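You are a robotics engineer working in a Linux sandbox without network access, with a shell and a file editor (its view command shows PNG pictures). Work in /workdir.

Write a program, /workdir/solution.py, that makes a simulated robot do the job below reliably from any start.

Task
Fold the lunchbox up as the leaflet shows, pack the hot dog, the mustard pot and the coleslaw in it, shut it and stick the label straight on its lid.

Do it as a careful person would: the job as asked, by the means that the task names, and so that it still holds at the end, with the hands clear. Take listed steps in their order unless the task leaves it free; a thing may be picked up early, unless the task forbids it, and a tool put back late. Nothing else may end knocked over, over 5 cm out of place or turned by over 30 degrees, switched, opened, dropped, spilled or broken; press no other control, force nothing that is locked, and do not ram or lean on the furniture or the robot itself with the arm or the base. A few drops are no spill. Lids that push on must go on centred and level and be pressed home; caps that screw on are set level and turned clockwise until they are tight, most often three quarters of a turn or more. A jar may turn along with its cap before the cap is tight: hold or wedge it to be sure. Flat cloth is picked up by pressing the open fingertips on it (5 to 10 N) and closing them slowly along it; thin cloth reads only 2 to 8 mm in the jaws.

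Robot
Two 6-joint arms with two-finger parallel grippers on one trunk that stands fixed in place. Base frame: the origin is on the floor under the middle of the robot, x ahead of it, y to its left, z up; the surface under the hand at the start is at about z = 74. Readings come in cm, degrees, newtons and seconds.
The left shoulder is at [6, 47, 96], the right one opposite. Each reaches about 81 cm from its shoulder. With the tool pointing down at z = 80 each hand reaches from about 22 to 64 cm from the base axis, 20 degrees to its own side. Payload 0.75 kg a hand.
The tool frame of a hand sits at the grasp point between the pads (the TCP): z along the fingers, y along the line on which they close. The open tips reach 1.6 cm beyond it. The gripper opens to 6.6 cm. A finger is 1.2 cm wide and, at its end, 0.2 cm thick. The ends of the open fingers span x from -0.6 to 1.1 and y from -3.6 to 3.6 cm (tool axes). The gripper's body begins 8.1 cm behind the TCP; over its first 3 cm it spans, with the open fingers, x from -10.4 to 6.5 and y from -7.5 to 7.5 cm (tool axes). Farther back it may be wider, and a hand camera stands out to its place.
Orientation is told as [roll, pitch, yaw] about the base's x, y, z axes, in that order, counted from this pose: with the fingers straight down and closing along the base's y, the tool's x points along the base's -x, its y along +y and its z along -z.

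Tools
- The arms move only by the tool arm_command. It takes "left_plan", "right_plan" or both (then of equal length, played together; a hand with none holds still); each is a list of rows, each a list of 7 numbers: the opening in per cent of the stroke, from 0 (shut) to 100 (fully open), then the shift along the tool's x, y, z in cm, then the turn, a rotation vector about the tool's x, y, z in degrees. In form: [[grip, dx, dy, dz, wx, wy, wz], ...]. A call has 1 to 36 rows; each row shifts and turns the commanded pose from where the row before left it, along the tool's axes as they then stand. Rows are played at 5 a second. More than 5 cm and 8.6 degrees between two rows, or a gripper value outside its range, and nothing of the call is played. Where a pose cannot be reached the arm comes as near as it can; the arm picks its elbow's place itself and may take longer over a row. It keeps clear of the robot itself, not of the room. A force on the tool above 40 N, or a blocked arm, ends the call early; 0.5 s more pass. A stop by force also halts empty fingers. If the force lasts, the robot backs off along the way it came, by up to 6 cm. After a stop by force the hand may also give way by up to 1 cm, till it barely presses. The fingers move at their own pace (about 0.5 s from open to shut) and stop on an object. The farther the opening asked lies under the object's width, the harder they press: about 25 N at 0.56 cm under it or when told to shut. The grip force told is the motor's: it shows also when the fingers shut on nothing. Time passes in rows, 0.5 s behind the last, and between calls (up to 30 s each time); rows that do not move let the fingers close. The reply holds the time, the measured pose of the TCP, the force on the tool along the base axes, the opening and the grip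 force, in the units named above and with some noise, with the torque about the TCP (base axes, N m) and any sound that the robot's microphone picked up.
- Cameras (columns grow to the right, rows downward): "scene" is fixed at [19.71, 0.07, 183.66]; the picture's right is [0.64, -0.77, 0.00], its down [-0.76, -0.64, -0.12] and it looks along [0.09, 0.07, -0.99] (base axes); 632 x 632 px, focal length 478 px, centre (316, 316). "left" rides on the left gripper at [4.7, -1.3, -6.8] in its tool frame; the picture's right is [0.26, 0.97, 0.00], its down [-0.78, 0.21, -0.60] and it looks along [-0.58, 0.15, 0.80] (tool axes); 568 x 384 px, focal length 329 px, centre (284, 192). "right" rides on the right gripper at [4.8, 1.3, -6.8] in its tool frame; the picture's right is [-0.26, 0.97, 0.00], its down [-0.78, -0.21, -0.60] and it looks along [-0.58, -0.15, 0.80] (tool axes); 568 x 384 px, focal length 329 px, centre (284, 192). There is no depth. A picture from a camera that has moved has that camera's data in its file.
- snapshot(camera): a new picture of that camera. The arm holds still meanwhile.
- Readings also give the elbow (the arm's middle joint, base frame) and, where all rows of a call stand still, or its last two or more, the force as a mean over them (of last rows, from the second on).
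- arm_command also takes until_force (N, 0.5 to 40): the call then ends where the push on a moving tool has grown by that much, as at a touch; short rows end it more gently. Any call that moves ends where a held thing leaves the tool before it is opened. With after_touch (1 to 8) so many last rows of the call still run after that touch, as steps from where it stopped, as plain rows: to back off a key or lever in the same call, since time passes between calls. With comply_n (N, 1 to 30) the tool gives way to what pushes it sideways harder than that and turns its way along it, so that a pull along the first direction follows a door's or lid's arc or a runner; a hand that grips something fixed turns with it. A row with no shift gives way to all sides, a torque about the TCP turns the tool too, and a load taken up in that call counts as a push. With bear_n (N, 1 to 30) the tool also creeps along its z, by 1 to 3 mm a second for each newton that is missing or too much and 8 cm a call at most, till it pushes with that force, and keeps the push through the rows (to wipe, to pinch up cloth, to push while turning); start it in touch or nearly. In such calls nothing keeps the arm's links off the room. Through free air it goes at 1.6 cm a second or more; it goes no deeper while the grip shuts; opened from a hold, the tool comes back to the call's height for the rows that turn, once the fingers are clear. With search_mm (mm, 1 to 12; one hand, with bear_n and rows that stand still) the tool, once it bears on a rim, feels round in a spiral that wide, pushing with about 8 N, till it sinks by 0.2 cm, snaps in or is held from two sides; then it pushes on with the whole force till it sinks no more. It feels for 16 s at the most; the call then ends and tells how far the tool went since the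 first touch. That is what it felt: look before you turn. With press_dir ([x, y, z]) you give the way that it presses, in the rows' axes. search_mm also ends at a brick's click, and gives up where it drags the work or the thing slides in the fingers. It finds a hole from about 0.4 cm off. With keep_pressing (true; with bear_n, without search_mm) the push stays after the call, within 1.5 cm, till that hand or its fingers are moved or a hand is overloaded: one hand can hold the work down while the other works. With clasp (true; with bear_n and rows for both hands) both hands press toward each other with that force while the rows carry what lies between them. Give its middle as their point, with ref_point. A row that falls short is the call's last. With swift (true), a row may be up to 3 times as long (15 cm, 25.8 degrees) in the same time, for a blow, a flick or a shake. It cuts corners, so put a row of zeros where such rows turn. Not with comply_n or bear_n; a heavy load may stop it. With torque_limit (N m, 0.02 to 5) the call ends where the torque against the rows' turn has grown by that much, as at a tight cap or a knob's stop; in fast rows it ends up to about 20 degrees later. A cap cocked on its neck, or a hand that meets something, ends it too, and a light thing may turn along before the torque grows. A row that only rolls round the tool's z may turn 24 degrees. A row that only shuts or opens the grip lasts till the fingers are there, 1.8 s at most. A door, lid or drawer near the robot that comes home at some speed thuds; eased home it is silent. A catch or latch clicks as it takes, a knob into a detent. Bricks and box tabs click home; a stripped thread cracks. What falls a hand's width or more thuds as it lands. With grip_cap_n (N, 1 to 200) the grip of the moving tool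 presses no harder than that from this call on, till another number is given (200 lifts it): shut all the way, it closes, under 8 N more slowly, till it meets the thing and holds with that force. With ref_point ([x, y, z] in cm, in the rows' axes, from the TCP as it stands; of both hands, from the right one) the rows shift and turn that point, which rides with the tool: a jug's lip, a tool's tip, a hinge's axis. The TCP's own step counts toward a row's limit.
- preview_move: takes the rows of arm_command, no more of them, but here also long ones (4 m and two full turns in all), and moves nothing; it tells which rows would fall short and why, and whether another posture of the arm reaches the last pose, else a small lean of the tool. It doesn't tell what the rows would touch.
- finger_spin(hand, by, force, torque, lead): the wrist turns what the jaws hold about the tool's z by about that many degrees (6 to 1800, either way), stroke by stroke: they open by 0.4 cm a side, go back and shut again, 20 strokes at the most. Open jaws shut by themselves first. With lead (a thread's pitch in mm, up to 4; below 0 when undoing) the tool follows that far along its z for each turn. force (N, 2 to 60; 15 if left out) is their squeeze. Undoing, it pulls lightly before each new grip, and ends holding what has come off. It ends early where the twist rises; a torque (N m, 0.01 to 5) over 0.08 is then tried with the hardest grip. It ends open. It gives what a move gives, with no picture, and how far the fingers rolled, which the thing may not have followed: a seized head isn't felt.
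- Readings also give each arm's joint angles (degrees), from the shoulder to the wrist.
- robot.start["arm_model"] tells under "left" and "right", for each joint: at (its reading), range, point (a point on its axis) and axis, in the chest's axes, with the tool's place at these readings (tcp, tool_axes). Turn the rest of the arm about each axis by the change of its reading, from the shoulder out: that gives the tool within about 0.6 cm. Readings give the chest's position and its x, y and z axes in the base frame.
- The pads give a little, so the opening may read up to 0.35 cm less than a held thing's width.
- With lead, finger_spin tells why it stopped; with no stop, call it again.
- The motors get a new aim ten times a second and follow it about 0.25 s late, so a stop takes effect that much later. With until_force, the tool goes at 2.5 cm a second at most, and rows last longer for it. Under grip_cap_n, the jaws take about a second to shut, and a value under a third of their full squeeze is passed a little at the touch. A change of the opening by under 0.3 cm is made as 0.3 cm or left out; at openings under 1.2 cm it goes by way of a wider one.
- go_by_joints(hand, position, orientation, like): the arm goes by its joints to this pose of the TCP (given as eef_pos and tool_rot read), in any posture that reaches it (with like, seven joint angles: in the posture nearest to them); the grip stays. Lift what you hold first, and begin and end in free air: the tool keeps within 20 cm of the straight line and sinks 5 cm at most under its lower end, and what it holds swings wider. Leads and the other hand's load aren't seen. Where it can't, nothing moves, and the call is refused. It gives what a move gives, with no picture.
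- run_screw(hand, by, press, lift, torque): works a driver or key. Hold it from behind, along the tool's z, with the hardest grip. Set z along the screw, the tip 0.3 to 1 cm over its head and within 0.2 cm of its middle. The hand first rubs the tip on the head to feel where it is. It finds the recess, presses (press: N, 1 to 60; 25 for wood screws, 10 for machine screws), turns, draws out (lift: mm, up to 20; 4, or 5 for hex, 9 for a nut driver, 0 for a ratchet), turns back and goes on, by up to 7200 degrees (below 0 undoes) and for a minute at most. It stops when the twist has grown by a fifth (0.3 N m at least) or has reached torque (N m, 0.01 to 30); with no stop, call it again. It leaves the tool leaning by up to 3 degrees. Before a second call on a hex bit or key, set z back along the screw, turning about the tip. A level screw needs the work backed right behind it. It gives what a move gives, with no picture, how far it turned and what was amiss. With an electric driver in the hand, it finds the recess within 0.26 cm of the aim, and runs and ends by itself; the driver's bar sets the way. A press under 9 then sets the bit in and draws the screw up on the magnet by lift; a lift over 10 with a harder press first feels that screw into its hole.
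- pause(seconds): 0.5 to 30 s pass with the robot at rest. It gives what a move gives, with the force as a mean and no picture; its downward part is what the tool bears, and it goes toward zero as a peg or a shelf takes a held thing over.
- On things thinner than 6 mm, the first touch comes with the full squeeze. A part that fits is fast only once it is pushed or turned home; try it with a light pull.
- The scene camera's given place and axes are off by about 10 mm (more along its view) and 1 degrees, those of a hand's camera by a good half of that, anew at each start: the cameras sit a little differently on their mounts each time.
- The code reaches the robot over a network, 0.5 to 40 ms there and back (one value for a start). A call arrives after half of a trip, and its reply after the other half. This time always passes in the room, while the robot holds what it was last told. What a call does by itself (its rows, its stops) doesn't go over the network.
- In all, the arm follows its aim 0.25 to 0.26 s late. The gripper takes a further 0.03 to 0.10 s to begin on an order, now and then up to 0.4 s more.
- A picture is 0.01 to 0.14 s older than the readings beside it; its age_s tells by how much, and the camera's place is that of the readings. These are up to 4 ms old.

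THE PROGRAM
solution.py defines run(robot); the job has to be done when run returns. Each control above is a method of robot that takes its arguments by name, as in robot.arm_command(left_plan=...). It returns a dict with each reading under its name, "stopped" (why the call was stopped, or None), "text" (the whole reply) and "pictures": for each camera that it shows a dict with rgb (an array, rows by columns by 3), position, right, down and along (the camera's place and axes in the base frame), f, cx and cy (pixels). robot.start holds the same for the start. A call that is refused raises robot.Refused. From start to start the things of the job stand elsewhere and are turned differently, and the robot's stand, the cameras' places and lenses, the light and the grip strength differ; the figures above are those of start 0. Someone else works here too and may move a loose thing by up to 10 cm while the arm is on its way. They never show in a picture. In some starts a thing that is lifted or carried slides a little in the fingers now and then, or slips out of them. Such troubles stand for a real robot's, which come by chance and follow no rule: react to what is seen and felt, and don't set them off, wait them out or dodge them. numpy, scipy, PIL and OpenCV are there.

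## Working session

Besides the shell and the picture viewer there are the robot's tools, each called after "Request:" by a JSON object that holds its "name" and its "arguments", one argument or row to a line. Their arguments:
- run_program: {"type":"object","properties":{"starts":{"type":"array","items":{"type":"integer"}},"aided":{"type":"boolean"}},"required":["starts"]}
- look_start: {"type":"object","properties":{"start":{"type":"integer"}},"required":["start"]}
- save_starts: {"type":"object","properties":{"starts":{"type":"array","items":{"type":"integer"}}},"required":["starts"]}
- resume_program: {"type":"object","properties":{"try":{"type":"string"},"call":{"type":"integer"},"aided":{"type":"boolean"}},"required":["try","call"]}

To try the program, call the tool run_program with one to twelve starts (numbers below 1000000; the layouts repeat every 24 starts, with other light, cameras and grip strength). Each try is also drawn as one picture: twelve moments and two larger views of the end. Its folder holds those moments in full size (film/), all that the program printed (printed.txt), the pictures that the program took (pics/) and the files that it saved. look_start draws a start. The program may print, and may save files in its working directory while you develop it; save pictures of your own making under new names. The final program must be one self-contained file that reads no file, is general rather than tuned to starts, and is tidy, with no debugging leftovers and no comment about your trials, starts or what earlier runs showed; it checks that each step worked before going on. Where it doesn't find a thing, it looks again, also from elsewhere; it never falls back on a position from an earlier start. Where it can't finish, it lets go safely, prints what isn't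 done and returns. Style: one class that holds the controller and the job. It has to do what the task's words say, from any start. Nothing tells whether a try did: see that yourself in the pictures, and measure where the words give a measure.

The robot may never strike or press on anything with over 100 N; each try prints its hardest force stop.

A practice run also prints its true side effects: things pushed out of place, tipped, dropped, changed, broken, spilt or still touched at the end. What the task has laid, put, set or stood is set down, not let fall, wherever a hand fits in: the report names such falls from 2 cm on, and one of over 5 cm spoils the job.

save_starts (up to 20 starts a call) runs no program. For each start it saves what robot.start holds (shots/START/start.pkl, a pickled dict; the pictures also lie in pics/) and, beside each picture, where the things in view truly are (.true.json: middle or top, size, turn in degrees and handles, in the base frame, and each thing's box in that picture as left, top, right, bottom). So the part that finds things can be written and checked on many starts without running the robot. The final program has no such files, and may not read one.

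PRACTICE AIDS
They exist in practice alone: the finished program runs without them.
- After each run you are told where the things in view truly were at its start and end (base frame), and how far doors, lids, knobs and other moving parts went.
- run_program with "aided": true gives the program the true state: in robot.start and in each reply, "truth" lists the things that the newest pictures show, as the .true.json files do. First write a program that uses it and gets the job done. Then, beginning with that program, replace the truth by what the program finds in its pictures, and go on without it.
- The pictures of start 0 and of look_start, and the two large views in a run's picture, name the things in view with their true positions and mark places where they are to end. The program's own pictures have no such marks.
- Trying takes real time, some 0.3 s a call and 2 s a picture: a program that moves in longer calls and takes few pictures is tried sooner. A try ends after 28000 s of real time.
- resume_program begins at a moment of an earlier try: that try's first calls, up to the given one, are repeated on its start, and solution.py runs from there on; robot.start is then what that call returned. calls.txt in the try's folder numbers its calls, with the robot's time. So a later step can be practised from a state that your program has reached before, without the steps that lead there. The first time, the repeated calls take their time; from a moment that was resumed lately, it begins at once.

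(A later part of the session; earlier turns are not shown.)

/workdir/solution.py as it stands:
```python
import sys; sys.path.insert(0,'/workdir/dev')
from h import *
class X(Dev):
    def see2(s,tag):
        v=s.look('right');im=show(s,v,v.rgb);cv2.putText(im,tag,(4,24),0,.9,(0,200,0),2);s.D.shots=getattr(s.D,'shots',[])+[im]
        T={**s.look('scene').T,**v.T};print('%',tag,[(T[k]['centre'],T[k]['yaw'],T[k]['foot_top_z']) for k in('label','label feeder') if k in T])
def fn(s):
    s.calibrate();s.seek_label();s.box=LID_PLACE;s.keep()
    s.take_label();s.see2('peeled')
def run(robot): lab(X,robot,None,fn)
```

```bash
cd /workdir; for d in runs/146_*; do echo $d; sed -n '/calibrated/,$p' $d/out.txt | cut -c1-170; done
```

```text
runs/146_start18
* calibrated 25.8 13.8 -3.4 err 0.23 -0.16 -1.00 scene True
  [31] 47.0 seek_label:1048>travel:601 R(6.0 -46.6 29.2) e(2 -3 2) F(-8 -3 -4) g6.60
* label[32] (24.0 -28.2 -2.3) err(-0.4 0.6 -1.3)
  [33] 48.1 take_label:1794>seek_label:1048>travel:601 R(-9.0 -39.0 29.3) e(1 -2 3) F(-6 -4 -5) g6.60
* label[34] (24.2 -28.5 -1.8) err(-0.2 0.4 -0.8)
  [35] 49.9 take_label:1795>free_label:1763>travel:601 R(-14.2 -34.5 21.2) e(-2 0 2) F(0 1 4) g6.60
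* label[36] (24.0 -28.5 -2.2) err(-0.4 0.4 -1.2)
  [37] 52.1 take_label:1795>free_label:1772>travel:601 R(-18.2 -29.3 10.4) e(-0 -1 -1) F(2 0 5) g0.00
  [38] 59.9 take_label:1795>free_label:1773 R(-15.7 -29.9 8.2) e(1 -1 -0) F(-1 -0 -7) g0.00
  [39] 60.6 take_label:1795>free_label:1773 R(-15.6 -29.9 8.5) e(2 -1 0) F(-2 0 -8) g0.00
  [40] 62.1 take_label:1795>free_label:1763>travel:601 R(-14.0 -34.9 21.0) e(0 -3 -0) F(-1 1 -6) g6.60
* label[41] (26.1 -28.6 -9.1) err(-0.1 0.2 -1.1)
  [42] 63.5 take_label:1795>free_label:1772>travel:601 R(-15.5 -29.1 10.6) e(-1 -3 1) F(1 1 4) g0.00
  [43] 70.7 take_label:1795>free_label:1773 R(-13.9 -29.5 8.6) e(0 -2 1) F(-1 0 -7) g0.00
  [44] 72.2 take_label:1795>free_label:1763>travel:601 R(-13.5 -34.7 21.0) e(1 -1 0) F(0 1 -6) g6.58
* label[45] (27.5 -28.8 -14.9) err(-0.1 0.1 -0.9)
  [46] 76.2 take_label:1799>travel:601 R(-13.8 -34.3 11.3) e(0 -4 -1) F(2 1 4) g6.58
  [47] 77.5 take_label:1800 R(-13.7 -34.3 7.3) e(0 -4 -1) F(1 2 5) g6.58
  [48] 83.9 take_label:1801 R(-13.5 -34.1 9.1) e(0 -2 1) F(5 6 0) g0.00
  [49] 87.6 take_label:1803 R(-8.1 -35.6 19.9) e(1 -2 2) F(1 1 -6) g0.00
% peeled [([30.5, -29.4, 91.4], -104.0, [85.8, 97.0]), ([29.9, -29.3, 77.7], -104.0, [74.0, 81.5])]
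## end [51] 88s real 63s
runs/146_start42
* calibrated 26.0 13.6 -3.3 err 0.41 -0.34 -0.73 scene True
  [31] 46.4 seek_label:1048>travel:601 R(5.7 -46.2 28.9) e(2 -1 -1) F(-7 -4 -5) g6.60
* label[32] (24.0 -28.7 -2.2) err(-0.6 0.3 -1.2)
  [33] 47.4 take_label:1794>seek_label:1048>travel:601 R(-9.0 -38.8 28.9) e(2 0 -1) F(-7 -5 -5) g6.60
* label[34] (24.1 -28.8 -2.2) err(-0.5 0.3 -1.2)
  [35] 49.2 take_label:1795>free_label:1763>travel:601 R(-14.2 -34.8 21.0) e(-2 -0 0) F(1 0 5) g6.60
* label[36] (24.1 -28.9 -2.2) err(-0.5 0.2 -1.2)
  [37] 51.4 take_label:1795>free_label:1772>travel:601 R(-18.3 -29.7 10.4) e(-2 -2 -1) F(1 -0 6) g0.00
  [38] 59.1 take_label:1795>free_label:1773 R(-15.9 -30.1 8.3) e(-2 1 1) F(-2 0 -8) g0.00
  [39] 59.8 take_label:1795>free_label:1773 R(-15.7 -30.0 8.7) e(-0 2 2) F(-2 -1 -7) g0.00
  [40] 61.4 take_label:1795>free_label:1763>travel:601 R(-14.0 -34.9 21.1) e(-0 1 1) F(1 2 -6) g6.60
* label[41] (25.9 -29.0 -8.6) err(-0.4 0.1 -1.6)
  [42] 63.1 take_label:1795>free_label:1772>travel:601 R(-15.7 -29.4 10.4) e(-1 -2 -1) F(2 0 5) g0.00
  [43] 70.4 take_label:1795>free_label:1773 R(-14.0 -29.8 8.6) e(-1 1 1) F(-0 -0 -8) g0.00
  [44] 71.9 take_label:1795>free_label:1763>travel:601 R(-14.0 -35.0 21.0) e(-1 -0 -0) F(0 0 -7) g6.56
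* label[45] (27.3 -29.0 -14.3) err(-0.4 0.1 -1.3)
  [46] 75.9 take_label:1799>travel:601 R(-14.0 -34.4 11.2) e(-2 -2 -2) F(1 1 5) g6.56
  [47] 77.2 take_label:1800 R(-14.0 -34.5 7.4) e(-2 -2 -1) F(1 1 6) g6.56
  [48] 83.3 take_label:1801 R(-13.9 -34.2 9.2) e(-1 1 2) F(4 5 1) g0.00
  [49] 87.0 take_label:1803 R(-8.4 -35.6 19.8) e(-1 0 1) F(0 1 -8) g0.00
% peeled [([30.2, -29.6, 90.8], -103.0, [85.2, 96.4]), ([29.8, -29.4, 77.7], -103.0, [74.0, 81.5])]
## end [51] 87s real 62s
runs/146_start66
* calibrated 25.8 13.8 -3.3 err 0.13 -0.12 -0.78 scene True
  [31] 48.1 seek_label:1048>travel:601 R(5.8 -46.6 28.9) e(0 -3 -1) F(-7 -4 -5) g6.60
* label[32] (23.8 -28.3 -2.4) err(-0.5 0.5 -1.4)
  [33] 49.1 take_label:1794>seek_label:1048>travel:601 R(-9.2 -38.9 29.0) e(-0 -1 0) F(-7 -4 -5) g6.60
* label[34] (24.1 -28.5 -3.0) err(-0.2 0.3 -2.0)
  [35] 51.0 take_label:1795>free_label:1763>travel:601 R(-13.9 -34.7 20.9) e(1 -2 -1) F(1 1 5) g6.60
* label[36] (24.0 -28.5 -2.3) err(-0.4 0.3 -1.3)
  [37] 53.2 take_label:1795>free_label:1772>travel:601 R(-18.3 -29.2 10.4) e(-1 -1 -1) F(2 1 5) g0.00
  [38] 61.1 take_label:1795>free_label:1773 R(-15.9 -29.7 8.2) e(-0 1 -0) F(-1 -0 -8) g0.00
  [39] 61.8 take_label:1795>free_label:1773 R(-15.9 -29.7 8.5) e(-0 1 0) F(-0 -0 -9) g0.00
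  [40] 63.4 take_label:1795>free_label:1763>travel:601 R(-14.0 -34.6 21.0) e(0 1 0) F(1 1 -6) g6.57
* label[41] (26.0 -28.7 -9.2) err(-0.1 0.1 -1.2)
  [42] 64.8 take_label:1795>free_label:1772>travel:601 R(-15.4 -29.1 10.5) e(1 -2 0) F(1 1 6) g0.00
  [43] 72.0 take_label:1795>free_label:1773 R(-13.8 -29.4 8.6) e(1 2 1) F(-2 0 -8) g0.00
  [44] 73.8 take_label:1795>free_label:1763>travel:601 R(-13.8 -34.7 21.0) e(-0 -1 -0) F(0 2 -6) g6.56
* label[45] (27.5 -28.7 -14.9) err(-0.0 0.1 -0.9)
  [46] 77.8 take_label:1799>travel:601 R(-14.0 -34.0 11.3) e(-2 -2 -1) F(1 2 5) g6.56
  [47] 79.1 take_label:1800 R(-13.9 -34.0 7.4) e(-1 -2 0) F(1 2 5) g6.56
  [48] 85.4 take_label:1801 R(-13.6 -33.9 9.1) e(-0 0 1) F(5 6 -0) g0.00
  [49] 89.2 take_label:1803 R(-8.1 -35.3 19.7) e(0 0 1) F(0 1 -7) g0.00
% peeled [([30.5, -29.6, 91.0], -104.0, [85.3, 96.6]), ([29.9, -29.4, 77.7], -104.0, [74.0, 81.5])]
## end [51] 89s real 63s
```

```bash
cd /workdir; cat dev/sweep.py; cp dev/sweep.py solution.py; cp src/final.py dev/v147.py; cd dev; (timeout 1500 python3 dry3.py 0 48 > /tmp/dry3.txt 2>&1 &)
```

```text
import sys; sys.path.insert(0,'/workdir/dev')
from h import *
class X(Dev):
    use=()
    def until(s,what): return s.tries[what]>=2+3*(what=='take stock')
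def run(robot): lab(X,robot)
```

Request:
{"name": "run_program", "arguments": {
  "starts": [90,103,96,98,99,104,105,106,108,111,113,115],
  "aided": true
}}

```text
start 90: the program ran to its end; ended at 931 s after 503 calls; force stops 0; side effects: none; picture: runs/147_start90/film.png
truly, at the start (base frame, cm): lunchbox middle [25.6, 13.9, 74.2], turned -92.0 degrees; hot dog middle [29.4, 45.0, 76.0], turned 75.0 degrees; lunchbox inside top [26.0, 13.9, 74.3], turned -92.0 degrees; mustard pot middle [55.1, 32.0, 75.3], turned -17.0 degrees; coleslaw middle [44.1, 40.1, 75.7], turned 40.0 degrees; label middle [24.2, -28.7, 81.5], turned -91.0 degrees; lunchbox right outer wall middle [25.1, 0.4, 74.2], turned to 0.0 degrees (shut 90.0, open 0.0); lunchbox right wall top middle [24.9, -3.1, 74.2], turned to 0.0 degrees (shut 90.0, open 0.0); lunchbox right back ear middle [34.5, 0.7, 74.1], turned to 0.0 degrees (shut 90.0, open 0.0); lunchbox right inner wall middle [24.8, -6.5, 74.2], turned to 0.0 degrees (shut 90.0, open 0.0); lunchbox right front ear middle [15.7, 1.5, 74.2], turned to -0.0 degrees (shut 90.0, open 0.0); lunchbox right lid wing middle [44.2, 1.6, 74.1], turned to 0.0 degrees (shut 90.0, open 0.0); lunchbox back wall middle [35.2, 13.5, 74.1], turned to 0.0 degrees (shut 90.0, open 0.0); lunchbox front wall middle [16.1, 14.3, 74.2], turned to -0.0 degrees (shut 90.0, open 0.0); lunchbox lid middle [44.6, 13.1, 74.1], turned to -0.0 degrees (shut 90.0, open 0.0); lunchbox left inner wall middle [26.5, 34.3, 74.1], turned to -0.0 degrees (shut 90.0, open 0.0)
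truly, at the end (base frame, cm): lunchbox middle [37.6, 6.4, 74.1], turned -91.0 degrees; label middle [37.5, 4.4, 80.4], turned -92.0 degrees; thumb nut middle [25.0, -49.5, 74.8], turned 180.0 degrees; pink runner stone middle [35.0, -51.0, 74.9], turned -90.0 degrees; label feeder middle [29.9, -29.4, 77.7], turned -104.0 degrees; thumb nut middle [25.0, -55.5, 74.8], turned 180.0 degrees; crank arm middle [43.1, -55.7, 76.8], turned -90.0 degrees; grey bed stone middle [35.0, -60.0, 74.9], turned -90.0 degrees; catch cup middle [26.0, -63.0, 76.7], turned -90.0 degrees; mill bridge middle [48.5, -56.5, 76.4], turned -90.0 degrees; parts rest middle [46.5, -56.5, 74.8], turned -90.0 degrees; lunchbox left wall top middle [37.7, 16.4, 80.5], turned to 82.0 degrees (shut 90.0, open 0.0); lunchbox left outer wall middle [37.7, 16.8, 77.3], turned to 89.6 degrees (shut 90.0, open 0.0); lunchbox left inner wall middle [37.7, 16.1, 77.4], turned to 97.3 degrees (shut 90.0, open 0.0); lunchbox left lid wing middle [37.7, 15.5, 77.9], turned to 92.1 degrees (shut 90.0, open 0.0); lunchbox lid middle [37.7, 6.4, 80.2], turned to 91.5 degrees (shut 90.0, open 0.0)
truly, parts that move: lunchbox right outer wall turns from 90 (shut) to 0 (open) degrees: 0 at the start, 0 to 90.4 on the way, 89.6 at the end; lunchbox right wall top turns from 90 (shut) to 0 (open) degrees: 0 at the start, 0 to 99.5 on the way, 93.4 at the end; lunchbox right back ear turns from 90 (shut) to 0 (open) degrees: 0 at the start, -52.4 to 148.3 on the way, 89.6 at the end; lunchbox right inner wall turns from 90 (shut) to 0 (open) degrees: 0 at the start, 0 to 109.9 on the way, 85.9 at the end; lunchbox right front ear turns from 90 (shut) to 0 (open) degrees: -0 at the start, -21 to 152.5 on the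 way, 89.6 at the end; lunchbox right lid wing turns from 90 (shut) to 0 (open) degrees: 0 at the start, -15 to 154.8 on the way, 92.1 at the end; lunchbox back wall turns from 90 (shut) to 0 (open) degrees: 0 at the start, -0.1 to 154.2 on the way, 90.7 at the end; lunchbox front wall turns from 90 (shut) to 0 (open) degrees: -0 at the start, -0 to 145.5 on the way, 89.3 at the end

start 103: the program ran to its end; ended at 908 s after 496 calls; force stops 0; side effects: none; picture: runs/147_start103/film.png
truly, at the start (base frame, cm): lunchbox middle [33.2, 6.5, 74.1], turned -76.0 degrees; hot dog middle [29.1, 36.6, 75.8], turned -22.0 degrees; lunchbox inside top [33.6, 6.6, 74.3], turned -76.0 degrees; mustard pot middle [43.1, 29.3, 75.3], turned -20.0 degrees; coleslaw middle [43.0, 44.9, 75.7], turned -3.0 degrees; label middle [45.7, -31.7, 81.5], turned -66.0 degrees; lunchbox right front ear middle [27.2, -8.3, 74.1], turned to -0.0 degrees (shut 90.0, open 0.0); lunchbox front wall middle [24.0, 4.1, 74.1], turned to 0.0 degrees (shut 90.0, open 0.0); lunchbox right outer wall middle [36.5, -6.6, 74.1], turned to 0.0 degrees (shut 90.0, open 0.0); lunchbox left inner wall middle [28.1, 26.3, 74.1], turned to 0.0 degrees (shut 90.0, open 0.0); lunchbox right wall top middle [37.4, -10.0, 74.1], turned to 0.0 degrees (shut 90.0, open 0.0); lunchbox left wall top middle [29.0, 22.9, 74.1], turned to 0.0 degrees (shut 90.0, open 0.0); lunchbox right inner wall middle [38.2, -13.3, 74.1], turned to 0.0 degrees (shut 90.0, open 0.0); lunchbox left back ear middle [39.1, 21.3, 74.1], turned to 0.0 degrees (shut 90.0, open 0.0); lunchbox right back ear middle [45.5, -3.6, 74.1], turned to 0.0 degrees (shut 90.0, open 0.0); lunchbox back wall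 middle [42.5, 8.9, 74.1], turned to -0.0 degrees (shut 90.0, open 0.0)
truly, at the end (base frame, cm): label middle [37.7, 4.1, 80.4], turned -89.0 degrees; pink runner stone middle [35.0, -56.0, 74.9], turned -90.0 degrees; crank arm middle [43.1, -60.7, 76.8], turned -90.0 degrees; label feeder middle [48.1, -30.6, 77.7], turned -66.0 degrees; grey bed stone middle [35.0, -65.0, 74.9], turned -90.0 degrees; mill bridge middle [48.5, -61.5, 76.4], turned -90.0 degrees; parts rest middle [46.5, -61.5, 74.8], turned -90.0 degrees; lunchbox left wall top middle [38.0, 15.7, 80.5], turned to 82.9 degrees (shut 90.0, open 0.0); lunchbox left outer wall middle [38.0, 16.1, 77.3], turned to 89.6 degrees (shut 90.0, open 0.0); lunchbox left inner wall middle [38.0, 15.3, 77.4], turned to 96.4 degrees (shut 90.0, open 0.0); lunchbox left lid wing middle [38.1, 14.8, 77.9], turned to 92.1 degrees (shut 90.0, open 0.0); lunchbox lid middle [38.1, 5.7, 80.2], turned to 91.5 degrees (shut 90.0, open 0.0); lunchbox front wall middle [31.6, 5.7, 77.3], turned to 89.4 degrees (shut 90.0, open 0.0); lunchbox tuck flap middle [31.9, 5.7, 77.2], turned to 88.1 degrees (shut 90.0, open 0.0)
truly, parts that move: lunchbox right front ear turns from 90 (shut) to 0 (open) degrees: -0 at the start, -25.2 to 152.8 on the way, 89.6 at the end; lunchbox front wall turns from 90 (shut) to 0 (open) degrees: 0 at the start, 0 to 147 on the way, 89.4 at the end; lunchbox right outer wall turns from 90 (shut) to 0 (open) degrees: 0 at the start, 0 to 90.4 on the way, 89.6 at the end; lunchbox left inner wall turns from 90 (shut) to 0 (open) degrees: 0 at the start, 0 to 110.1 on the way, 96.4 at the end; lunchbox right wall top turns from 90 (shut) to 0 (open) degrees: 0 at the start, 0 to 99.5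 on the way, 87 at the end; lunchbox left wall top turns from 90 (shut) to 0 (open) degrees: 0 at the start, 0 to 98.2 on the way, 82.9 at the end; lunchbox right inner wall turns from 90 (shut) to 0 (open) degrees: 0 at the start, -0.1 to 106.7 on the way, 92.3 at the end; lunchbox left back ear turns from 90 (shut) to 0 (open) degrees: 0 at the start, -45.2 to 146.9 on the way, 89.6 at the end

start 96: the program ran to its end; ended at 908 s after 493 calls; force stops 0; side effects: none; picture: runs/147_start96/film.png
truly, at the start (base frame, cm): lunchbox middle [26.1, 6.1, 74.1], turned -83.0 degrees; hot dog middle [31.0, 35.3, 75.8], turned 3.0 degrees; lunchbox inside top [26.4, 6.2, 74.3], turned -83.0 degrees; mustard pot middle [48.5, 33.3, 75.3], turned -110.0 degrees; coleslaw middle [57.0, 35.2, 75.7], turned 39.0 degrees; label middle [28.7, -30.3, 81.5], turned -61.0 degrees; lunchbox right back ear middle [36.9, -5.5, 74.1], turned to 0.0 degrees (shut 90.0, open 0.0); lunchbox right outer wall middle [27.7, -7.3, 74.1], turned to 0.0 degrees (shut 90.0, open 0.0); lunchbox back wall middle [35.6, 7.3, 74.1], turned to -0.0 degrees (shut 90.0, open 0.0); lunchbox right wall top middle [28.1, -10.7, 74.1], turned to 0.0 degrees (shut 90.0, open 0.0); lunchbox right lid wing middle [46.4, -3.1, 74.1], turned to 0.0 degrees (shut 90.0, open 0.0); lunchbox right inner wall middle [28.5, -14.1, 74.1], turned to 0.0 degrees (shut 90.0, open 0.0); lunchbox lid middle [44.9, 8.4, 74.1], turned to -0.0 degrees (shut 90.0, open 0.0); lunchbox right front ear middle [18.2, -7.8, 74.1], turned to -0.0 degrees (shut 90.0, open 0.0); lunchbox tuck flap middle [53.8, 9.5, 74.1], turned to -0.0 degrees (shut 90.0, open 0.0); lunchbox left back ear middle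 [33.9, 20.0, 74.1], turned to 0.0 degrees (shut 90.0, open 0.0)
truly, at the end (base frame, cm): label middle [38.7, 3.9, 80.4], turned -91.0 degrees; label feeder middle [30.9, -29.0, 77.7], turned -61.0 degrees; thumb nut middle [25.0, -54.5, 74.8], turned 180.0 degrees; pink runner stone middle [35.0, -56.0, 74.9], turned -90.0 degrees; crank arm middle [43.1, -60.7, 76.8], turned -90.0 degrees; grey bed stone middle [35.0, -65.0, 74.9], turned -90.0 degrees; mill bridge middle [48.5, -61.5, 76.4], turned -90.0 degrees; parts rest middle [46.5, -61.5, 74.8], turned -90.0 degrees; lunchbox left wall top middle [38.1, 15.9, 80.5], turned to 81.9 degrees (shut 90.0, open 0.0); lunchbox left outer wall middle [38.1, 16.3, 77.3], turned to 89.6 degrees (shut 90.0, open 0.0); lunchbox left inner wall middle [38.1, 15.6, 77.4], turned to 97.3 degrees (shut 90.0, open 0.0); lunchbox left lid wing middle [38.1, 15.1, 77.9], turned to 90.4 degrees (shut 90.0, open 0.0); lunchbox lid middle [38.0, 5.9, 80.2], turned to 91.5 degrees (shut 90.0, open 0.0); lunchbox front wall middle [31.5, 6.0, 77.3], turned to 89.3 degrees (shut 90.0, open 0.0); lunchbox tuck flap middle [31.8, 6.0, 77.2], turned to 88.1 degrees (shut 90.0, open 0.0)
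truly, parts that move: lunchbox right back ear turns from 90 (shut) to 0 (open) degrees: 0 at the start, -37.7 to 149.9 on the way, 89.6 at the end; lunchbox right outer wall turns from 90 (shut) to 0 (open) degrees: 0 at the start, 0 to 90.4 on the way, 89.6 at the end; lunchbox back wall turns from 90 (shut) to 0 (open) degrees: -0 at the start, -0.1 to 150.3 on the way, 90.6 at the end; lunchbox right wall top turns from 90 (shut) to 0 (open) degrees: 0 at the start, 0 to 98.2 on the way, 88 at the end; lunchbox right lid wing turns from 90 (shut) to 0 (open) degrees: 0 at the start, -9.9 to 155.4 on the way, 92.5 at the end; lunchbox right inner wall turns from 90 (shut) to 0 (open) degrees: 0 at the start, 0 to 110.1 on the way, 91.4 at the end; lunchbox lid turns from 90 (shut) to 0 (open) degrees: -0 at the start, -2.8 to 91.5 on the way, 91.5 at the end; lunchbox right front ear turns from 90 (shut) to 0 (open) degrees: -0 at the start, -24 to 145.7 on the way, 89.6 at the end

start 98: the program ran to its end; ended at 915 s after 515 calls; force stops 0; side effects: none; picture: runs/147_start98/film.png
truly, at the start (base frame, cm): lunchbox middle [27.9, 9.6, 74.1], turned -116.0 degrees; hot dog middle [50.2, 36.2, 75.8], turned 175.0 degrees; lunchbox inside top [28.3, 9.4, 74.3], turned -116.0 degrees; mustard pot middle [50.7, 27.6, 75.3], turned -15.0 degrees; coleslaw middle [30.4, 42.5, 75.7], turned 15.0 degrees; label middle [34.7, -28.6, 81.5], turned -126.0 degrees; lunchbox right outer wall middle [21.9, -2.5, 74.1], turned to 0.0 degrees (shut 90.0, open 0.0); lunchbox right back ear middle [30.6, -6.1, 74.1], turned to 0.0 degrees (shut 90.0, open 0.0); lunchbox back wall middle [36.5, 5.3, 74.1], turned to -0.0 degrees (shut 90.0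, open 0.0); lunchbox right wall top middle [20.4, -5.6, 74.1], turned to 0.0 degrees (shut 90.0, open 0.0); lunchbox right inner wall middle [18.8, -8.7, 74.1], turned to 0.0 degrees (shut 90.0, open 0.0); lunchbox front wall middle [19.4, 13.8, 74.1], turned to 0.0 degrees (shut 90.0, open 0.0); lunchbox right lid wing middle [39.9, -9.3, 74.1], turned to 0.0 degrees (shut 90.0, open 0.0); lunchbox lid middle [44.9, 1.1, 74.1], turned to -0.0 degrees (shut 90.0, open 0.0); lunchbox left back ear middle [42.1, 16.9, 74.1], turned to 0.0 degrees (shut 90.0, open 0.0); lunchbox left outer wall middle [33.9, 21.7, 74.1], turned to 0.0 degrees (shut 90.0, open 0.0)
truly, at the end (base frame, cm): label middle [38.1, 4.2, 80.4], turned -90.0 degrees; label feeder middle [36.8, -30.1, 77.7], turned -126.0 degrees; thumb nut middle [25.0, -54.5, 74.8], turned -180.0 degrees; pink runner stone middle [35.0, -56.0, 74.9], turned -90.0 degrees; thumb nut middle [25.0, -60.5, 74.8], turned -180.0 degrees; crank arm middle [43.1, -60.7, 76.8], turned -90.0 degrees; grey bed stone middle [35.0, -65.0, 74.9], turned -90.0 degrees; mill bridge middle [48.5, -61.5, 76.4], turned -90.0 degrees; parts rest middle [46.5, -61.5, 74.8], turned -90.0 degrees; lunchbox left wall top middle [38.4, 15.9, 80.5], turned to 83.4 degrees (shut 90.0, open 0.0); lunchbox left outer wall middle [38.4, 16.2, 77.3], turned to 89.6 degrees (shut 90.0, open 0.0); lunchbox left inner wall middle [38.4, 15.5, 77.4], turned to 95.9 degrees (shut 90.0, open 0.0); lunchbox left lid wing middle [38.4, 14.9, 77.9], turned to 92.5 degrees (shut 90.0, open 0.0); lunchbox lid middle [38.4, 5.8, 80.2], turned to 91.4 degrees (shut 90.0, open 0.0); lunchbox front wall middle [31.9, 5.9, 77.3], turned to 89.3 degrees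 (shut 90.0, open 0.0); lunchbox tuck flap middle [32.2, 5.9, 77.2], turned to 88.2 degrees (shut 90.0, open 0.0)
truly, parts that move: lunchbox right outer wall turns from 90 (shut) to 0 (open) degrees: 0 at the start, 0 to 90.4 on the way, 89.6 at the end; lunchbox right back ear turns from 90 (shut) to 0 (open) degrees: 0 at the start, -55.3 to 149.2 on the way, 89.6 at the end; lunchbox back wall turns from 90 (shut) to 0 (open) degrees: -0 at the start, -0.1 to 155.7 on the way, 90.7 at the end; lunchbox right wall top turns from 90 (shut) to 0 (open) degrees: 0 at the start, 0 to 99.1 on the way, 85.6 at the end; lunchbox right inner wall turns from 90 (shut) to 0 (open) degrees: 0 at the start, -0.1 to 110.2 on the way, 93.7 at the end; lunchbox front wall turns from 90 (shut) to 0 (open) degrees: 0 at the start, 0 to 148 on the way, 89.3 at the end; lunchbox right lid wing turns from 90 (shut) to 0 (open) degrees: 0 at the start, -13.2 to 152.3 on the way, 90 at the end; lunchbox lid turns from 90 (shut) to 0 (open) degrees: -0 at the start, -4 to 91.5 on the way, 91.4 at the end

start 99: the program ran to its end; ended at 58 s after 40 calls; force stops 0; side effects: none; picture: runs/147_start99/film.png
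truly, at the start (base frame, cm): lunchbox middle [28.3, 5.2, 74.1], turned -124.0 degrees; hot dog middle [30.7, 41.2, 75.8], turned -117.0 degrees; lunchbox inside top [28.7, 5.0, 74.3], turned -124.0 degrees; mustard pot middle [53.9, 36.6, 75.3], turned -120.0 degrees; coleslaw middle [63.8, 28.6, 75.7], turned 70.0 degrees; label middle [34.1, -27.2, 81.5], turned -83.0 degrees; lunchbox left inner wall middle [39.6, 22.3, 74.1], turned to 0.0 degrees (shut 90.0, open 0.0); lunchbox left wall top middle [37.7, 19.4, 74.1], turned to 0.0 degrees (shut 90.0, open 0.0); lunchbox left front ear middle [27.6, 21.2, 74.1], turned to -0.0 degrees (shut 90.0, open 0.0); lunchbox left outer wall middle [35.8, 16.5, 74.1], turned to 0.0 degrees (shut 90.0, open 0.0); lunchbox right back ear middle [29.1, -10.7, 74.1], turned to 0.0 degrees (shut 90.0, open 0.0); lunchbox right outer wall middle [20.9, -6.0, 74.1], turned to 0.0 degrees (shut 90.0, open 0.0); lunchbox back wall middle [36.3, 0.0, 74.1], turned to -0.0 degrees (shut 90.0, open 0.0); lunchbox right wall top middle [18.9, -8.9, 74.1], turned to 0.0 degrees (shut 90.0, open 0.0); lunchbox right lid wing middle [37.8, -14.9, 74.1], turned to 0.0 degrees (shut 90.0, open 0.0); lunchbox right inner wall middle [17.1, -11.8, 74.1], turned to 0.0 degrees (shut 90.0, open 0.0)
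truly, at the end (base frame, cm): lunchbox middle [28.3, 5.2, 74.1], turned -124.0 degrees; hot dog middle [30.7, 41.2, 75.8], turned -117.0 degrees; lunchbox inside top [28.7, 5.0, 74.3], turned -124.0 degrees; mustard pot middle [53.9, 36.6, 75.3], turned -120.0 degrees; coleslaw middle [63.8, 28.6, 75.7], turned 70.0 degrees; label middle [34.1, -27.2, 81.5], turned -83.0 degrees; pink runner stone middle [35.0, -56.0, 74.9], turned -90.0 degrees; label feeder middle [36.7, -26.9, 77.7], turned -83.0 degrees; crank arm middle [43.1, -60.7, 76.8], turned -90.0 degrees; grey bed stone middle [35.0, -65.0, 74.9], turned -90.0 degrees; mill bridge middle [48.5, -61.5, 76.4], turned -90.0 degrees; parts rest middle [46.5, -61.5, 74.8], turned -90.0 degrees; lunchbox left inner wall middle [39.6, 22.3, 74.1], turned to 0.0 degrees (shut 90.0, open 0.0); lunchbox left wall top middle [37.7, 19.4, 74.1], turned to 0.0 degrees (shut 90.0, open 0.0); lunchbox left outer wall middle [35.8, 16.5, 74.1], turned to 0.0 degrees (shut 90.0, open 0.0); lunchbox right lid wing middle [37.8, -14.9, 74.1], turned to 0.0 degrees (shut 90.0, open 0.0)
truly, parts that move: lunchbox left inner wall turns from 90 (shut) to 0 (open) degrees: 0 at the start, 0 to 0 on the way, 0 at the end; lunchbox left wall top turns from 90 (shut) to 0 (open) degrees: 0 at the start, 0 to 0 on the way, 0 at the end; lunchbox left front ear turns from 90 (shut) to 0 (open) degrees: -0 at the start, -0 to -0 on the way, -0 at the end; lunchbox left outer wall turns from 90 (shut) to 0 (open) degrees: 0 at the start, 0 to 0 on the way, 0 at the end; lunchbox right back ear turns from 90 (shut) to 0 (open) degrees: 0 at the start, 0 to 0 on the way, 0 at the end; lunchbox right outer wall turns from 90 (shut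) to 0 (open) degrees: 0 at the start, 0 to 0 on the way, 0 at the end; lunchbox back wall turns from 90 (shut) to 0 (open) degrees: -0 at the start, -0 to -0 on the way, -0 at the end; lunchbox right wall top turns from 90 (shut) to 0 (open) degrees: 0 at the start, 0 to 0 on the way, 0 at the end

start 104: the program ran to its end; ended at 929 s after 515 calls; force stops 0; side effects: none; picture: runs/147_start104/film.png
truly, at the start (base frame, cm): lunchbox middle [32.1, 5.8, 74.1], turned -73.0 degrees; hot dog middle [33.8, 42.2, 75.8], turned 40.0 degrees; lunchbox inside top [32.5, 5.9, 74.3], turned -73.0 degrees; mustard pot middle [58.5, 41.4, 75.3], turned 151.0 degrees; coleslaw middle [47.9, 34.2, 75.7], turned -7.0 degrees; label middle [33.4, -28.8, 81.5], turned -122.0 degrees; lunchbox left back ear middle [37.4, 20.8, 74.1], turned to 0.0 degrees (shut 90.0, open 0.0); lunchbox left lid wing middle [47.0, 22.3, 74.1], turned to 0.0 degrees (shut 90.0, open 0.0); lunchbox right front ear middle [26.7, -9.2, 74.1], turned to -0.0 degrees (shut 90.0, open 0.0); lunchbox right outer wall middle [35.9, -7.2, 74.1], turned to 0.0 degrees (shut 90.0, open 0.0); lunchbox front wall middle [22.9, 3.1, 74.1], turned to 0.0 degrees (shut 90.0, open 0.0); lunchbox left inner wall middle [26.2, 25.3, 74.1], turned to 0.0 degrees (shut 90.0, open 0.0); lunchbox right wall top middle [36.9, -10.5, 74.1], turned to 0.0 degrees (shut 90.0, open 0.0); lunchbox left wall top middle [27.2, 22.1, 74.1], turned to 0.0 degrees (shut 90.0, open 0.0); lunchbox left outer wall middle [28.2, 18.7, 74.1], turned to 0.0 degrees (shut 90.0, open 0.0); lunchbox right inner wall middle [37.9, -13.8, 74.1], turned to 0.0 degrees (shut 90.0, open 0.0)
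truly, at the end (base frame, cm): label middle [38.4, 4.0, 80.4], turned -91.0 degrees; label feeder middle [35.6, -30.1, 77.7], turned -122.0 degrees; pink runner stone middle [35.0, -56.0, 74.9], turned -90.0 degrees; crank arm middle [43.1, -60.7, 76.8], turned -90.0 degrees; grey bed stone middle [35.0, -65.0, 74.9], turned -90.0 degrees; mill bridge middle [48.5, -61.5, 76.4], turned -90.0 degrees; parts rest middle [46.5, -61.5, 74.8], turned -90.0 degrees; lunchbox left wall top middle [38.7, 15.9, 80.5], turned to 83.5 degrees (shut 90.0, open 0.0); lunchbox left outer wall middle [38.7, 16.2, 77.3], turned to 89.6 degrees (shut 90.0, open 0.0); lunchbox left inner wall middle [38.7, 15.5, 77.4], turned to 95.8 degrees (shut 90.0, open 0.0); lunchbox left lid wing middle [38.7, 15.0, 77.9], turned to 91.6 degrees (shut 90.0, open 0.0); lunchbox lid middle [38.7, 5.9, 80.2], turned to 91.5 degrees (shut 90.0, open 0.0); lunchbox front wall middle [32.1, 6.0, 77.3], turned to 89.3 degrees (shut 90.0, open 0.0); lunchbox tuck flap middle [32.5, 6.0, 77.2], turned to 88.1 degrees (shut 90.0, open 0.0)
truly, parts that move: lunchbox left back ear turns from 90 (shut) to 0 (open) degrees: 0 at the start, -55.6 to 145.5 on the way, 89.6 at the end; lunchbox left lid wing turns from 90 (shut) to 0 (open) degrees: 0 at the start, -21 to 154 on the way, 91.6 at the end; lunchbox right front ear turns from 90 (shut) to 0 (open) degrees: -0 at the start, -24.8 to 149.8 on the way, 89.6 at the end; lunchbox right outer wall turns from 90 (shut) to 0 (open) degrees: 0 at the start, 0 to 90.4 on the way, 89.6 at the end; lunchbox front wall turns from 90 (shut) to 0 (open) degrees: 0 at the start, 0 to 146.9 on the way, 89.3 at the end; lunchbox left inner wall turns from 90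 (shut) to 0 (open) degrees: 0 at the start, 0 to 110.2 on the way, 95.8 at the end; lunchbox right wall top turns from 90 (shut) to 0 (open) degrees: 0 at the start, 0 to 99.5 on the way, 92.6 at the end; lunchbox left wall top turns from 90 (shut) to 0 (open) degrees: 0 at the start, 0 to 98.8 on the way, 83.5 at the end

start 105: the program ran to its end; ended at 958 s after 527 calls; force stops 0; side effects: none; picture: runs/147_start105/film.png
truly, at the start (base frame, cm): lunchbox middle [26.6, 25.8, 74.2], turned -107.0 degrees; hot dog middle [30.6, 52.0, 76.0], turned -82.0 degrees; lunchbox inside top [27.0, 25.7, 74.3], turned -107.0 degrees; mustard pot middle [47.1, 52.2, 75.3], turned 165.0 degrees; coleslaw middle [58.3, 38.2, 75.7], turned -162.0 degrees; label middle [29.4, -25.2, 81.5], turned -94.0 degrees; lunchbox right back ear middle [32.0, 10.8, 74.2], turned to -0.0 degrees (shut 90.0, open 0.0); lunchbox right inner wall middle [20.8, 6.2, 74.2], turned to -0.0 degrees (shut 90.0, open 0.0); lunchbox right wall top middle [21.8, 9.5, 74.2], turned to -0.0 degrees (shut 90.0, open 0.0); lunchbox right outer wall middle [22.8, 12.9, 74.2], turned to 0.0 degrees (shut 90.0, open 0.0); lunchbox right lid wing middle [41.6, 9.3, 74.2], turned to 0.0 degrees (shut 90.0, open 0.0); lunchbox left back ear middle [39.3, 35.4, 74.2], turned to 0.0 degrees (shut 90.0, open 0.0); lunchbox left wall top middle [31.5, 42.1, 74.2], turned to -0.0 degrees (shut 90.0, open 0.0); lunchbox left outer wall middle [30.5, 38.7, 74.2], turned to 0.0 degrees (shut 90.0, open 0.0); lunchbox left inner wall middle [32.5, 45.4, 74.1], turned to -0.0 degrees (shut 90.0, open 0.0); lunchbox left lid wing middle [48.2, 31.4, 74.2], turned to 0.0 degrees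 (shut 90.0, open 0.0)
truly, at the end (base frame, cm): label middle [39.1, 5.3, 80.4], turned -88.0 degrees; pink runner stone middle [35.0, -46.0, 74.9], turned -90.0 degrees; thumb nut middle [25.0, -44.5, 74.8], turned 180.0 degrees; thumb nut middle [25.0, -50.5, 74.8], turned 180.0 degrees; crank arm middle [43.1, -50.7, 76.8], turned -90.0 degrees; grey bed stone middle [35.0, -55.0, 74.9], turned -90.0 degrees; catch cup middle [26.0, -58.0, 76.7], turned -90.0 degrees; label feeder middle [32.0, -25.4, 77.7], turned -94.0 degrees; mill bridge middle [48.5, -51.5, 76.4], turned -90.0 degrees; parts rest middle [46.5, -51.5, 74.8], turned -90.0 degrees; lunchbox left wall top middle [39.2, 16.9, 80.5], turned to 82.0 degrees (shut 90.0, open 0.0); lunchbox left outer wall middle [39.2, 17.3, 77.3], turned to 89.6 degrees (shut 90.0, open 0.0); lunchbox left inner wall middle [39.2, 16.6, 77.4], turned to 97.3 degrees (shut 90.0, open 0.0); lunchbox left lid wing middle [39.3, 16.0, 77.9], turned to 91.7 degrees (shut 90.0, open 0.0); iron mill base middle [39.0, -75.0, 79.4], turned -90.0 degrees; lunchbox lid middle [39.5, 6.9, 80.2], turned to 91.5 degrees (shut 90.0, open 0.0)
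truly, parts that move: lunchbox right back ear turns from 90 (shut) to 0 (open) degrees: -0 at the start, -37.6 to 145.8 on the way, 89.6 at the end; lunchbox right inner wall turns from 90 (shut) to 0 (open) degrees: -0 at the start, -0 to 109.9 on the way, 95 at the end; lunchbox right wall top turns from 90 (shut) to 0 (open) degrees: -0 at the start, -0 to 99.4 on the way, 84.3 at the end; lunchbox right outer wall turns from 90 (shut) to 0 (open) degrees: 0 at the start, 0 to 90.4 on the way, 89.6 at the end; lunchbox right lid wing turns from 90 (shut) to 0 (open) degrees: 0 at the start, -9.3 to 155.9 on the way, 92.9 at the end; lunchbox left back ear turns from 90 (shut) to 0 (open) degrees: 0 at the start, -37.9 to 151.3 on the way, 89.6 at the end; lunchbox left wall top turns from 90 (shut) to 0 (open) degrees: -0 at the start, -0 to 99.2 on the way, 82 at the end; lunchbox left outer wall turns from 90 (shut) to 0 (open) degrees: 0 at the start, 0 to 90.4 on the way, 89.6 at the end

start 106: the program ran to its end; ended at 954 s after 534 calls; force stops 1, the hardest at 40 N; side effects: none; picture: runs/147_start106/film.png
truly, at the start (base frame, cm): lunchbox middle [29.7, 15.2, 74.1], turned -62.0 degrees; hot dog middle [42.6, 34.9, 76.1], turned 15.0 degrees; lunchbox inside top [30.1, 15.4, 74.3], turned -62.0 degrees; mustard pot middle [54.4, 46.0, 75.3], turned 158.0 degrees; coleslaw middle [35.1, 45.7, 75.7], turned 1.0 degrees; label middle [42.4, -34.1, 81.5], turned -84.0 degrees; lunchbox right front ear middle [27.4, -0.6, 74.2], turned to -0.0 degrees (shut 90.0, open 0.0); lunchbox right outer wall middle [36.0, 3.2, 74.2], turned to -0.0 degrees (shut 90.0, open 0.0); lunchbox right wall top middle [37.6, 0.2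, 74.2], turned to -0.0 degrees (shut 90.0, open 0.0); lunchbox right inner wall middle [39.2, -2.9, 74.2], turned to -0.0 degrees (shut 90.0, open 0.0); lunchbox front wall middle [21.3, 10.7, 74.1], turned to 0.0 degrees (shut 90.0, open 0.0); lunchbox right back ear middle [44.1, 8.2, 74.1], turned to 0.0 degrees (shut 90.0, open 0.0); lunchbox back wall middle [38.2, 19.6, 74.1], turned to -0.0 degrees (shut 90.0, open 0.0); lunchbox left outer wall middle [23.4, 27.1, 74.2], turned to 0.0 degrees (shut 90.0, open 0.0); lunchbox right lid wing middle [52.0, 13.9, 74.1], turned to 0.0 degrees (shut 90.0, open 0.0); lunchbox left lid wing middle [41.2, 34.3, 74.1], turned to -0.0 degrees (shut 90.0, open 0.0)
truly, at the end (base frame, cm): lunchbox middle [38.5, 6.2, 74.1], turned -90.0 degrees; label middle [38.9, 4.2, 80.4], turned -89.0 degrees; pink runner stone middle [35.0, -56.0, 74.9], turned -90.0 degrees; label feeder middle [45.0, -33.8, 77.7], turned -84.0 degrees; crank arm middle [43.1, -60.7, 76.8], turned -90.0 degrees; mill bridge middle [48.5, -61.5, 76.4], turned -90.0 degrees; parts rest middle [46.5, -61.5, 74.8], turned -90.0 degrees; lunchbox left wall top middle [38.5, 16.2, 80.5], turned to 81.4 degrees (shut 90.0, open 0.0); lunchbox left outer wall middle [38.5, 16.5, 77.3], turned to 89.6 degrees (shut 90.0, open 0.0); lunchbox left inner wall middle [38.5, 15.8, 77.4], turned to 97.9 degrees (shut 90.0, open 0.0); lunchbox left lid wing middle [38.5, 15.3, 77.9], turned to 91.6 degrees (shut 90.0, open 0.0); lunchbox lid middle [38.6, 6.2, 80.2], turned to 91.1 degrees (shut 90.0, open 0.0); lunchbox front wall middle [32.1, 6.1, 77.3], turned to 89.2 degrees (shut 90.0, open 0.0); lunchbox tuck flap middle [32.4, 6.1, 77.2], turned to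 88.5 degrees (shut 90.0, open 0.0)
truly, parts that move: lunchbox right front ear turns from 90 (shut) to 0 (open) degrees: -0 at the start, -32.7 to 148.4 on the way, 89.6 at the end; lunchbox right outer wall turns from 90 (shut) to 0 (open) degrees: -0 at the start, -0 to 90.4 on the way, 89.6 at the end; lunchbox right wall top turns from 90 (shut) to 0 (open) degrees: -0 at the start, -0 to 99.6 on the way, 93.9 at the end; lunchbox right inner wall turns from 90 (shut) to 0 (open) degrees: -0 at the start, -0 to 109.7 on the way, 85.4 at the end; lunchbox front wall turns from 90 (shut) to 0 (open) degrees: 0 at the start, 0 to 149.5 on the way, 89.2 at the end; lunchbox right back ear turns from 90 (shut) to 0 (open) degrees: 0 at the start, -43.9 to 151.1 on the way, 89.6 at the end; lunchbox back wall turns from 90 (shut) to 0 (open) degrees: -0 at the start, -0 to 151.9 on the way, 91.1 at the end; lunchbox left outer wall turns from 90 (shut) to 0 (open) degrees: 0 at the start, 0 to 90.4 on the way, 89.6 at the end

start 108: the program ran to its end; ended at 908 s after 494 calls; force stops 0; side effects: none; picture: runs/147_start108/film.png
truly, at the start (base frame, cm): lunchbox middle [28.7, 6.3, 74.1], turned -84.0 degrees; hot dog middle [27.1, 40.9, 75.8], turned 69.0 degrees; lunchbox inside top [29.1, 6.3, 74.3], turned -84.0 degrees; mustard pot middle [56.1, 29.2, 75.3], turned -51.0 degrees; coleslaw middle [43.0, 29.4, 75.7], turned -177.0 degrees; label middle [45.4, -36.0, 81.5], turned -54.0 degrees; lunchbox right outer wall middle [30.2, -7.1, 74.1], turned to 0.0 degrees (shut 90.0, open 0.0); lunchbox right wall top middle [30.6, -10.6, 74.1], turned to 0.0 degrees (shut 90.0, open 0.0); lunchbox right front ear middle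 [20.8, -7.5, 74.1], turned to -0.0 degrees (shut 90.0, open 0.0); lunchbox front wall middle [19.2, 5.2, 74.1], turned to 0.0 degrees (shut 90.0, open 0.0); lunchbox right back ear middle [39.5, -5.5, 74.1], turned to 0.0 degrees (shut 90.0, open 0.0); lunchbox back wall middle [38.2, 7.3, 74.1], turned to -0.0 degrees (shut 90.0, open 0.0); lunchbox right inner wall middle [31.0, -14.0, 74.1], turned to 0.0 degrees (shut 90.0, open 0.0); lunchbox left outer wall middle [27.2, 19.7, 74.1], turned to 0.0 degrees (shut 90.0, open 0.0); lunchbox right lid wing middle [48.9, -3.1, 74.1], turned to 0.0 degrees (shut 90.0, open 0.0); lunchbox lid middle [47.6, 8.4, 74.1], turned to -0.0 degrees (shut 90.0, open 0.0)
truly, at the end (base frame, cm): label middle [38.6, 3.7, 80.4], turned -90.0 degrees; thumb nut middle [25.0, -54.5, 74.8], turned 180.0 degrees; pink runner stone middle [35.0, -56.0, 74.9], turned -90.0 degrees; label feeder middle [47.5, -34.4, 77.7], turned -54.0 degrees; crank arm middle [43.1, -60.7, 76.8], turned -90.0 degrees; grey bed stone middle [35.0, -65.0, 74.9], turned -90.0 degrees; mill bridge middle [48.5, -61.5, 76.4], turned -90.0 degrees; parts rest middle [46.5, -61.5, 74.8], turned -90.0 degrees; lunchbox left wall top middle [38.5, 15.6, 80.5], turned to 82.5 degrees (shut 90.0, open 0.0); lunchbox left outer wall middle [38.5, 16.0, 77.3], turned to 89.6 degrees (shut 90.0, open 0.0); lunchbox left inner wall middle [38.5, 15.2, 77.4], turned to 96.8 degrees (shut 90.0, open 0.0); lunchbox left lid wing middle [38.6, 14.7, 77.9], turned to 92.0 degrees (shut 90.0, open 0.0); lunchbox lid middle [38.6, 5.6, 80.2], turned to 91.5 degrees (shut 90.0, open 0.0); lunchbox front wall middle [32.1, 5.6, 77.3], turned to 89.3 degrees (shut 90.0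, open 0.0); lunchbox tuck flap middle [32.4, 5.6, 77.2], turned to 88.1 degrees (shut 90.0, open 0.0); lunchbox right wall top middle [38.5, -4.4, 80.4], turned to 93.5 degrees (shut 90.0, open 0.0)
truly, parts that move: lunchbox right outer wall turns from 90 (shut) to 0 (open) degrees: 0 at the start, -0.4 to 90.4 on the way, 89.6 at the end; lunchbox right wall top turns from 90 (shut) to 0 (open) degrees: 0 at the start, 0 to 98.3 on the way, 93.5 at the end; lunchbox right front ear turns from 90 (shut) to 0 (open) degrees: -0 at the start, -24.3 to 150.6 on the way, 89.6 at the end; lunchbox front wall turns from 90 (shut) to 0 (open) degrees: 0 at the start, 0 to 146.7 on the way, 89.3 at the end; lunchbox right back ear turns from 90 (shut) to 0 (open) degrees: 0 at the start, -43.8 to 147.2 on the way, 89.6 at the end; lunchbox back wall turns from 90 (shut) to 0 (open) degrees: -0 at the start, -0.1 to 151.8 on the way, 90.7 at the end; lunchbox right inner wall turns from 90 (shut) to 0 (open) degrees: 0 at the start, 0 to 110.5 on the way, 85.8 at the end; lunchbox left outer wall turns from 90 (shut) to 0 (open) degrees: 0 at the start, 0 to 90.4 on the way, 89.6 at the end

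start 111: the program ran to its end; ended at 957 s after 515 calls; force stops 0; side effects: none; picture: runs/147_start111/film.png
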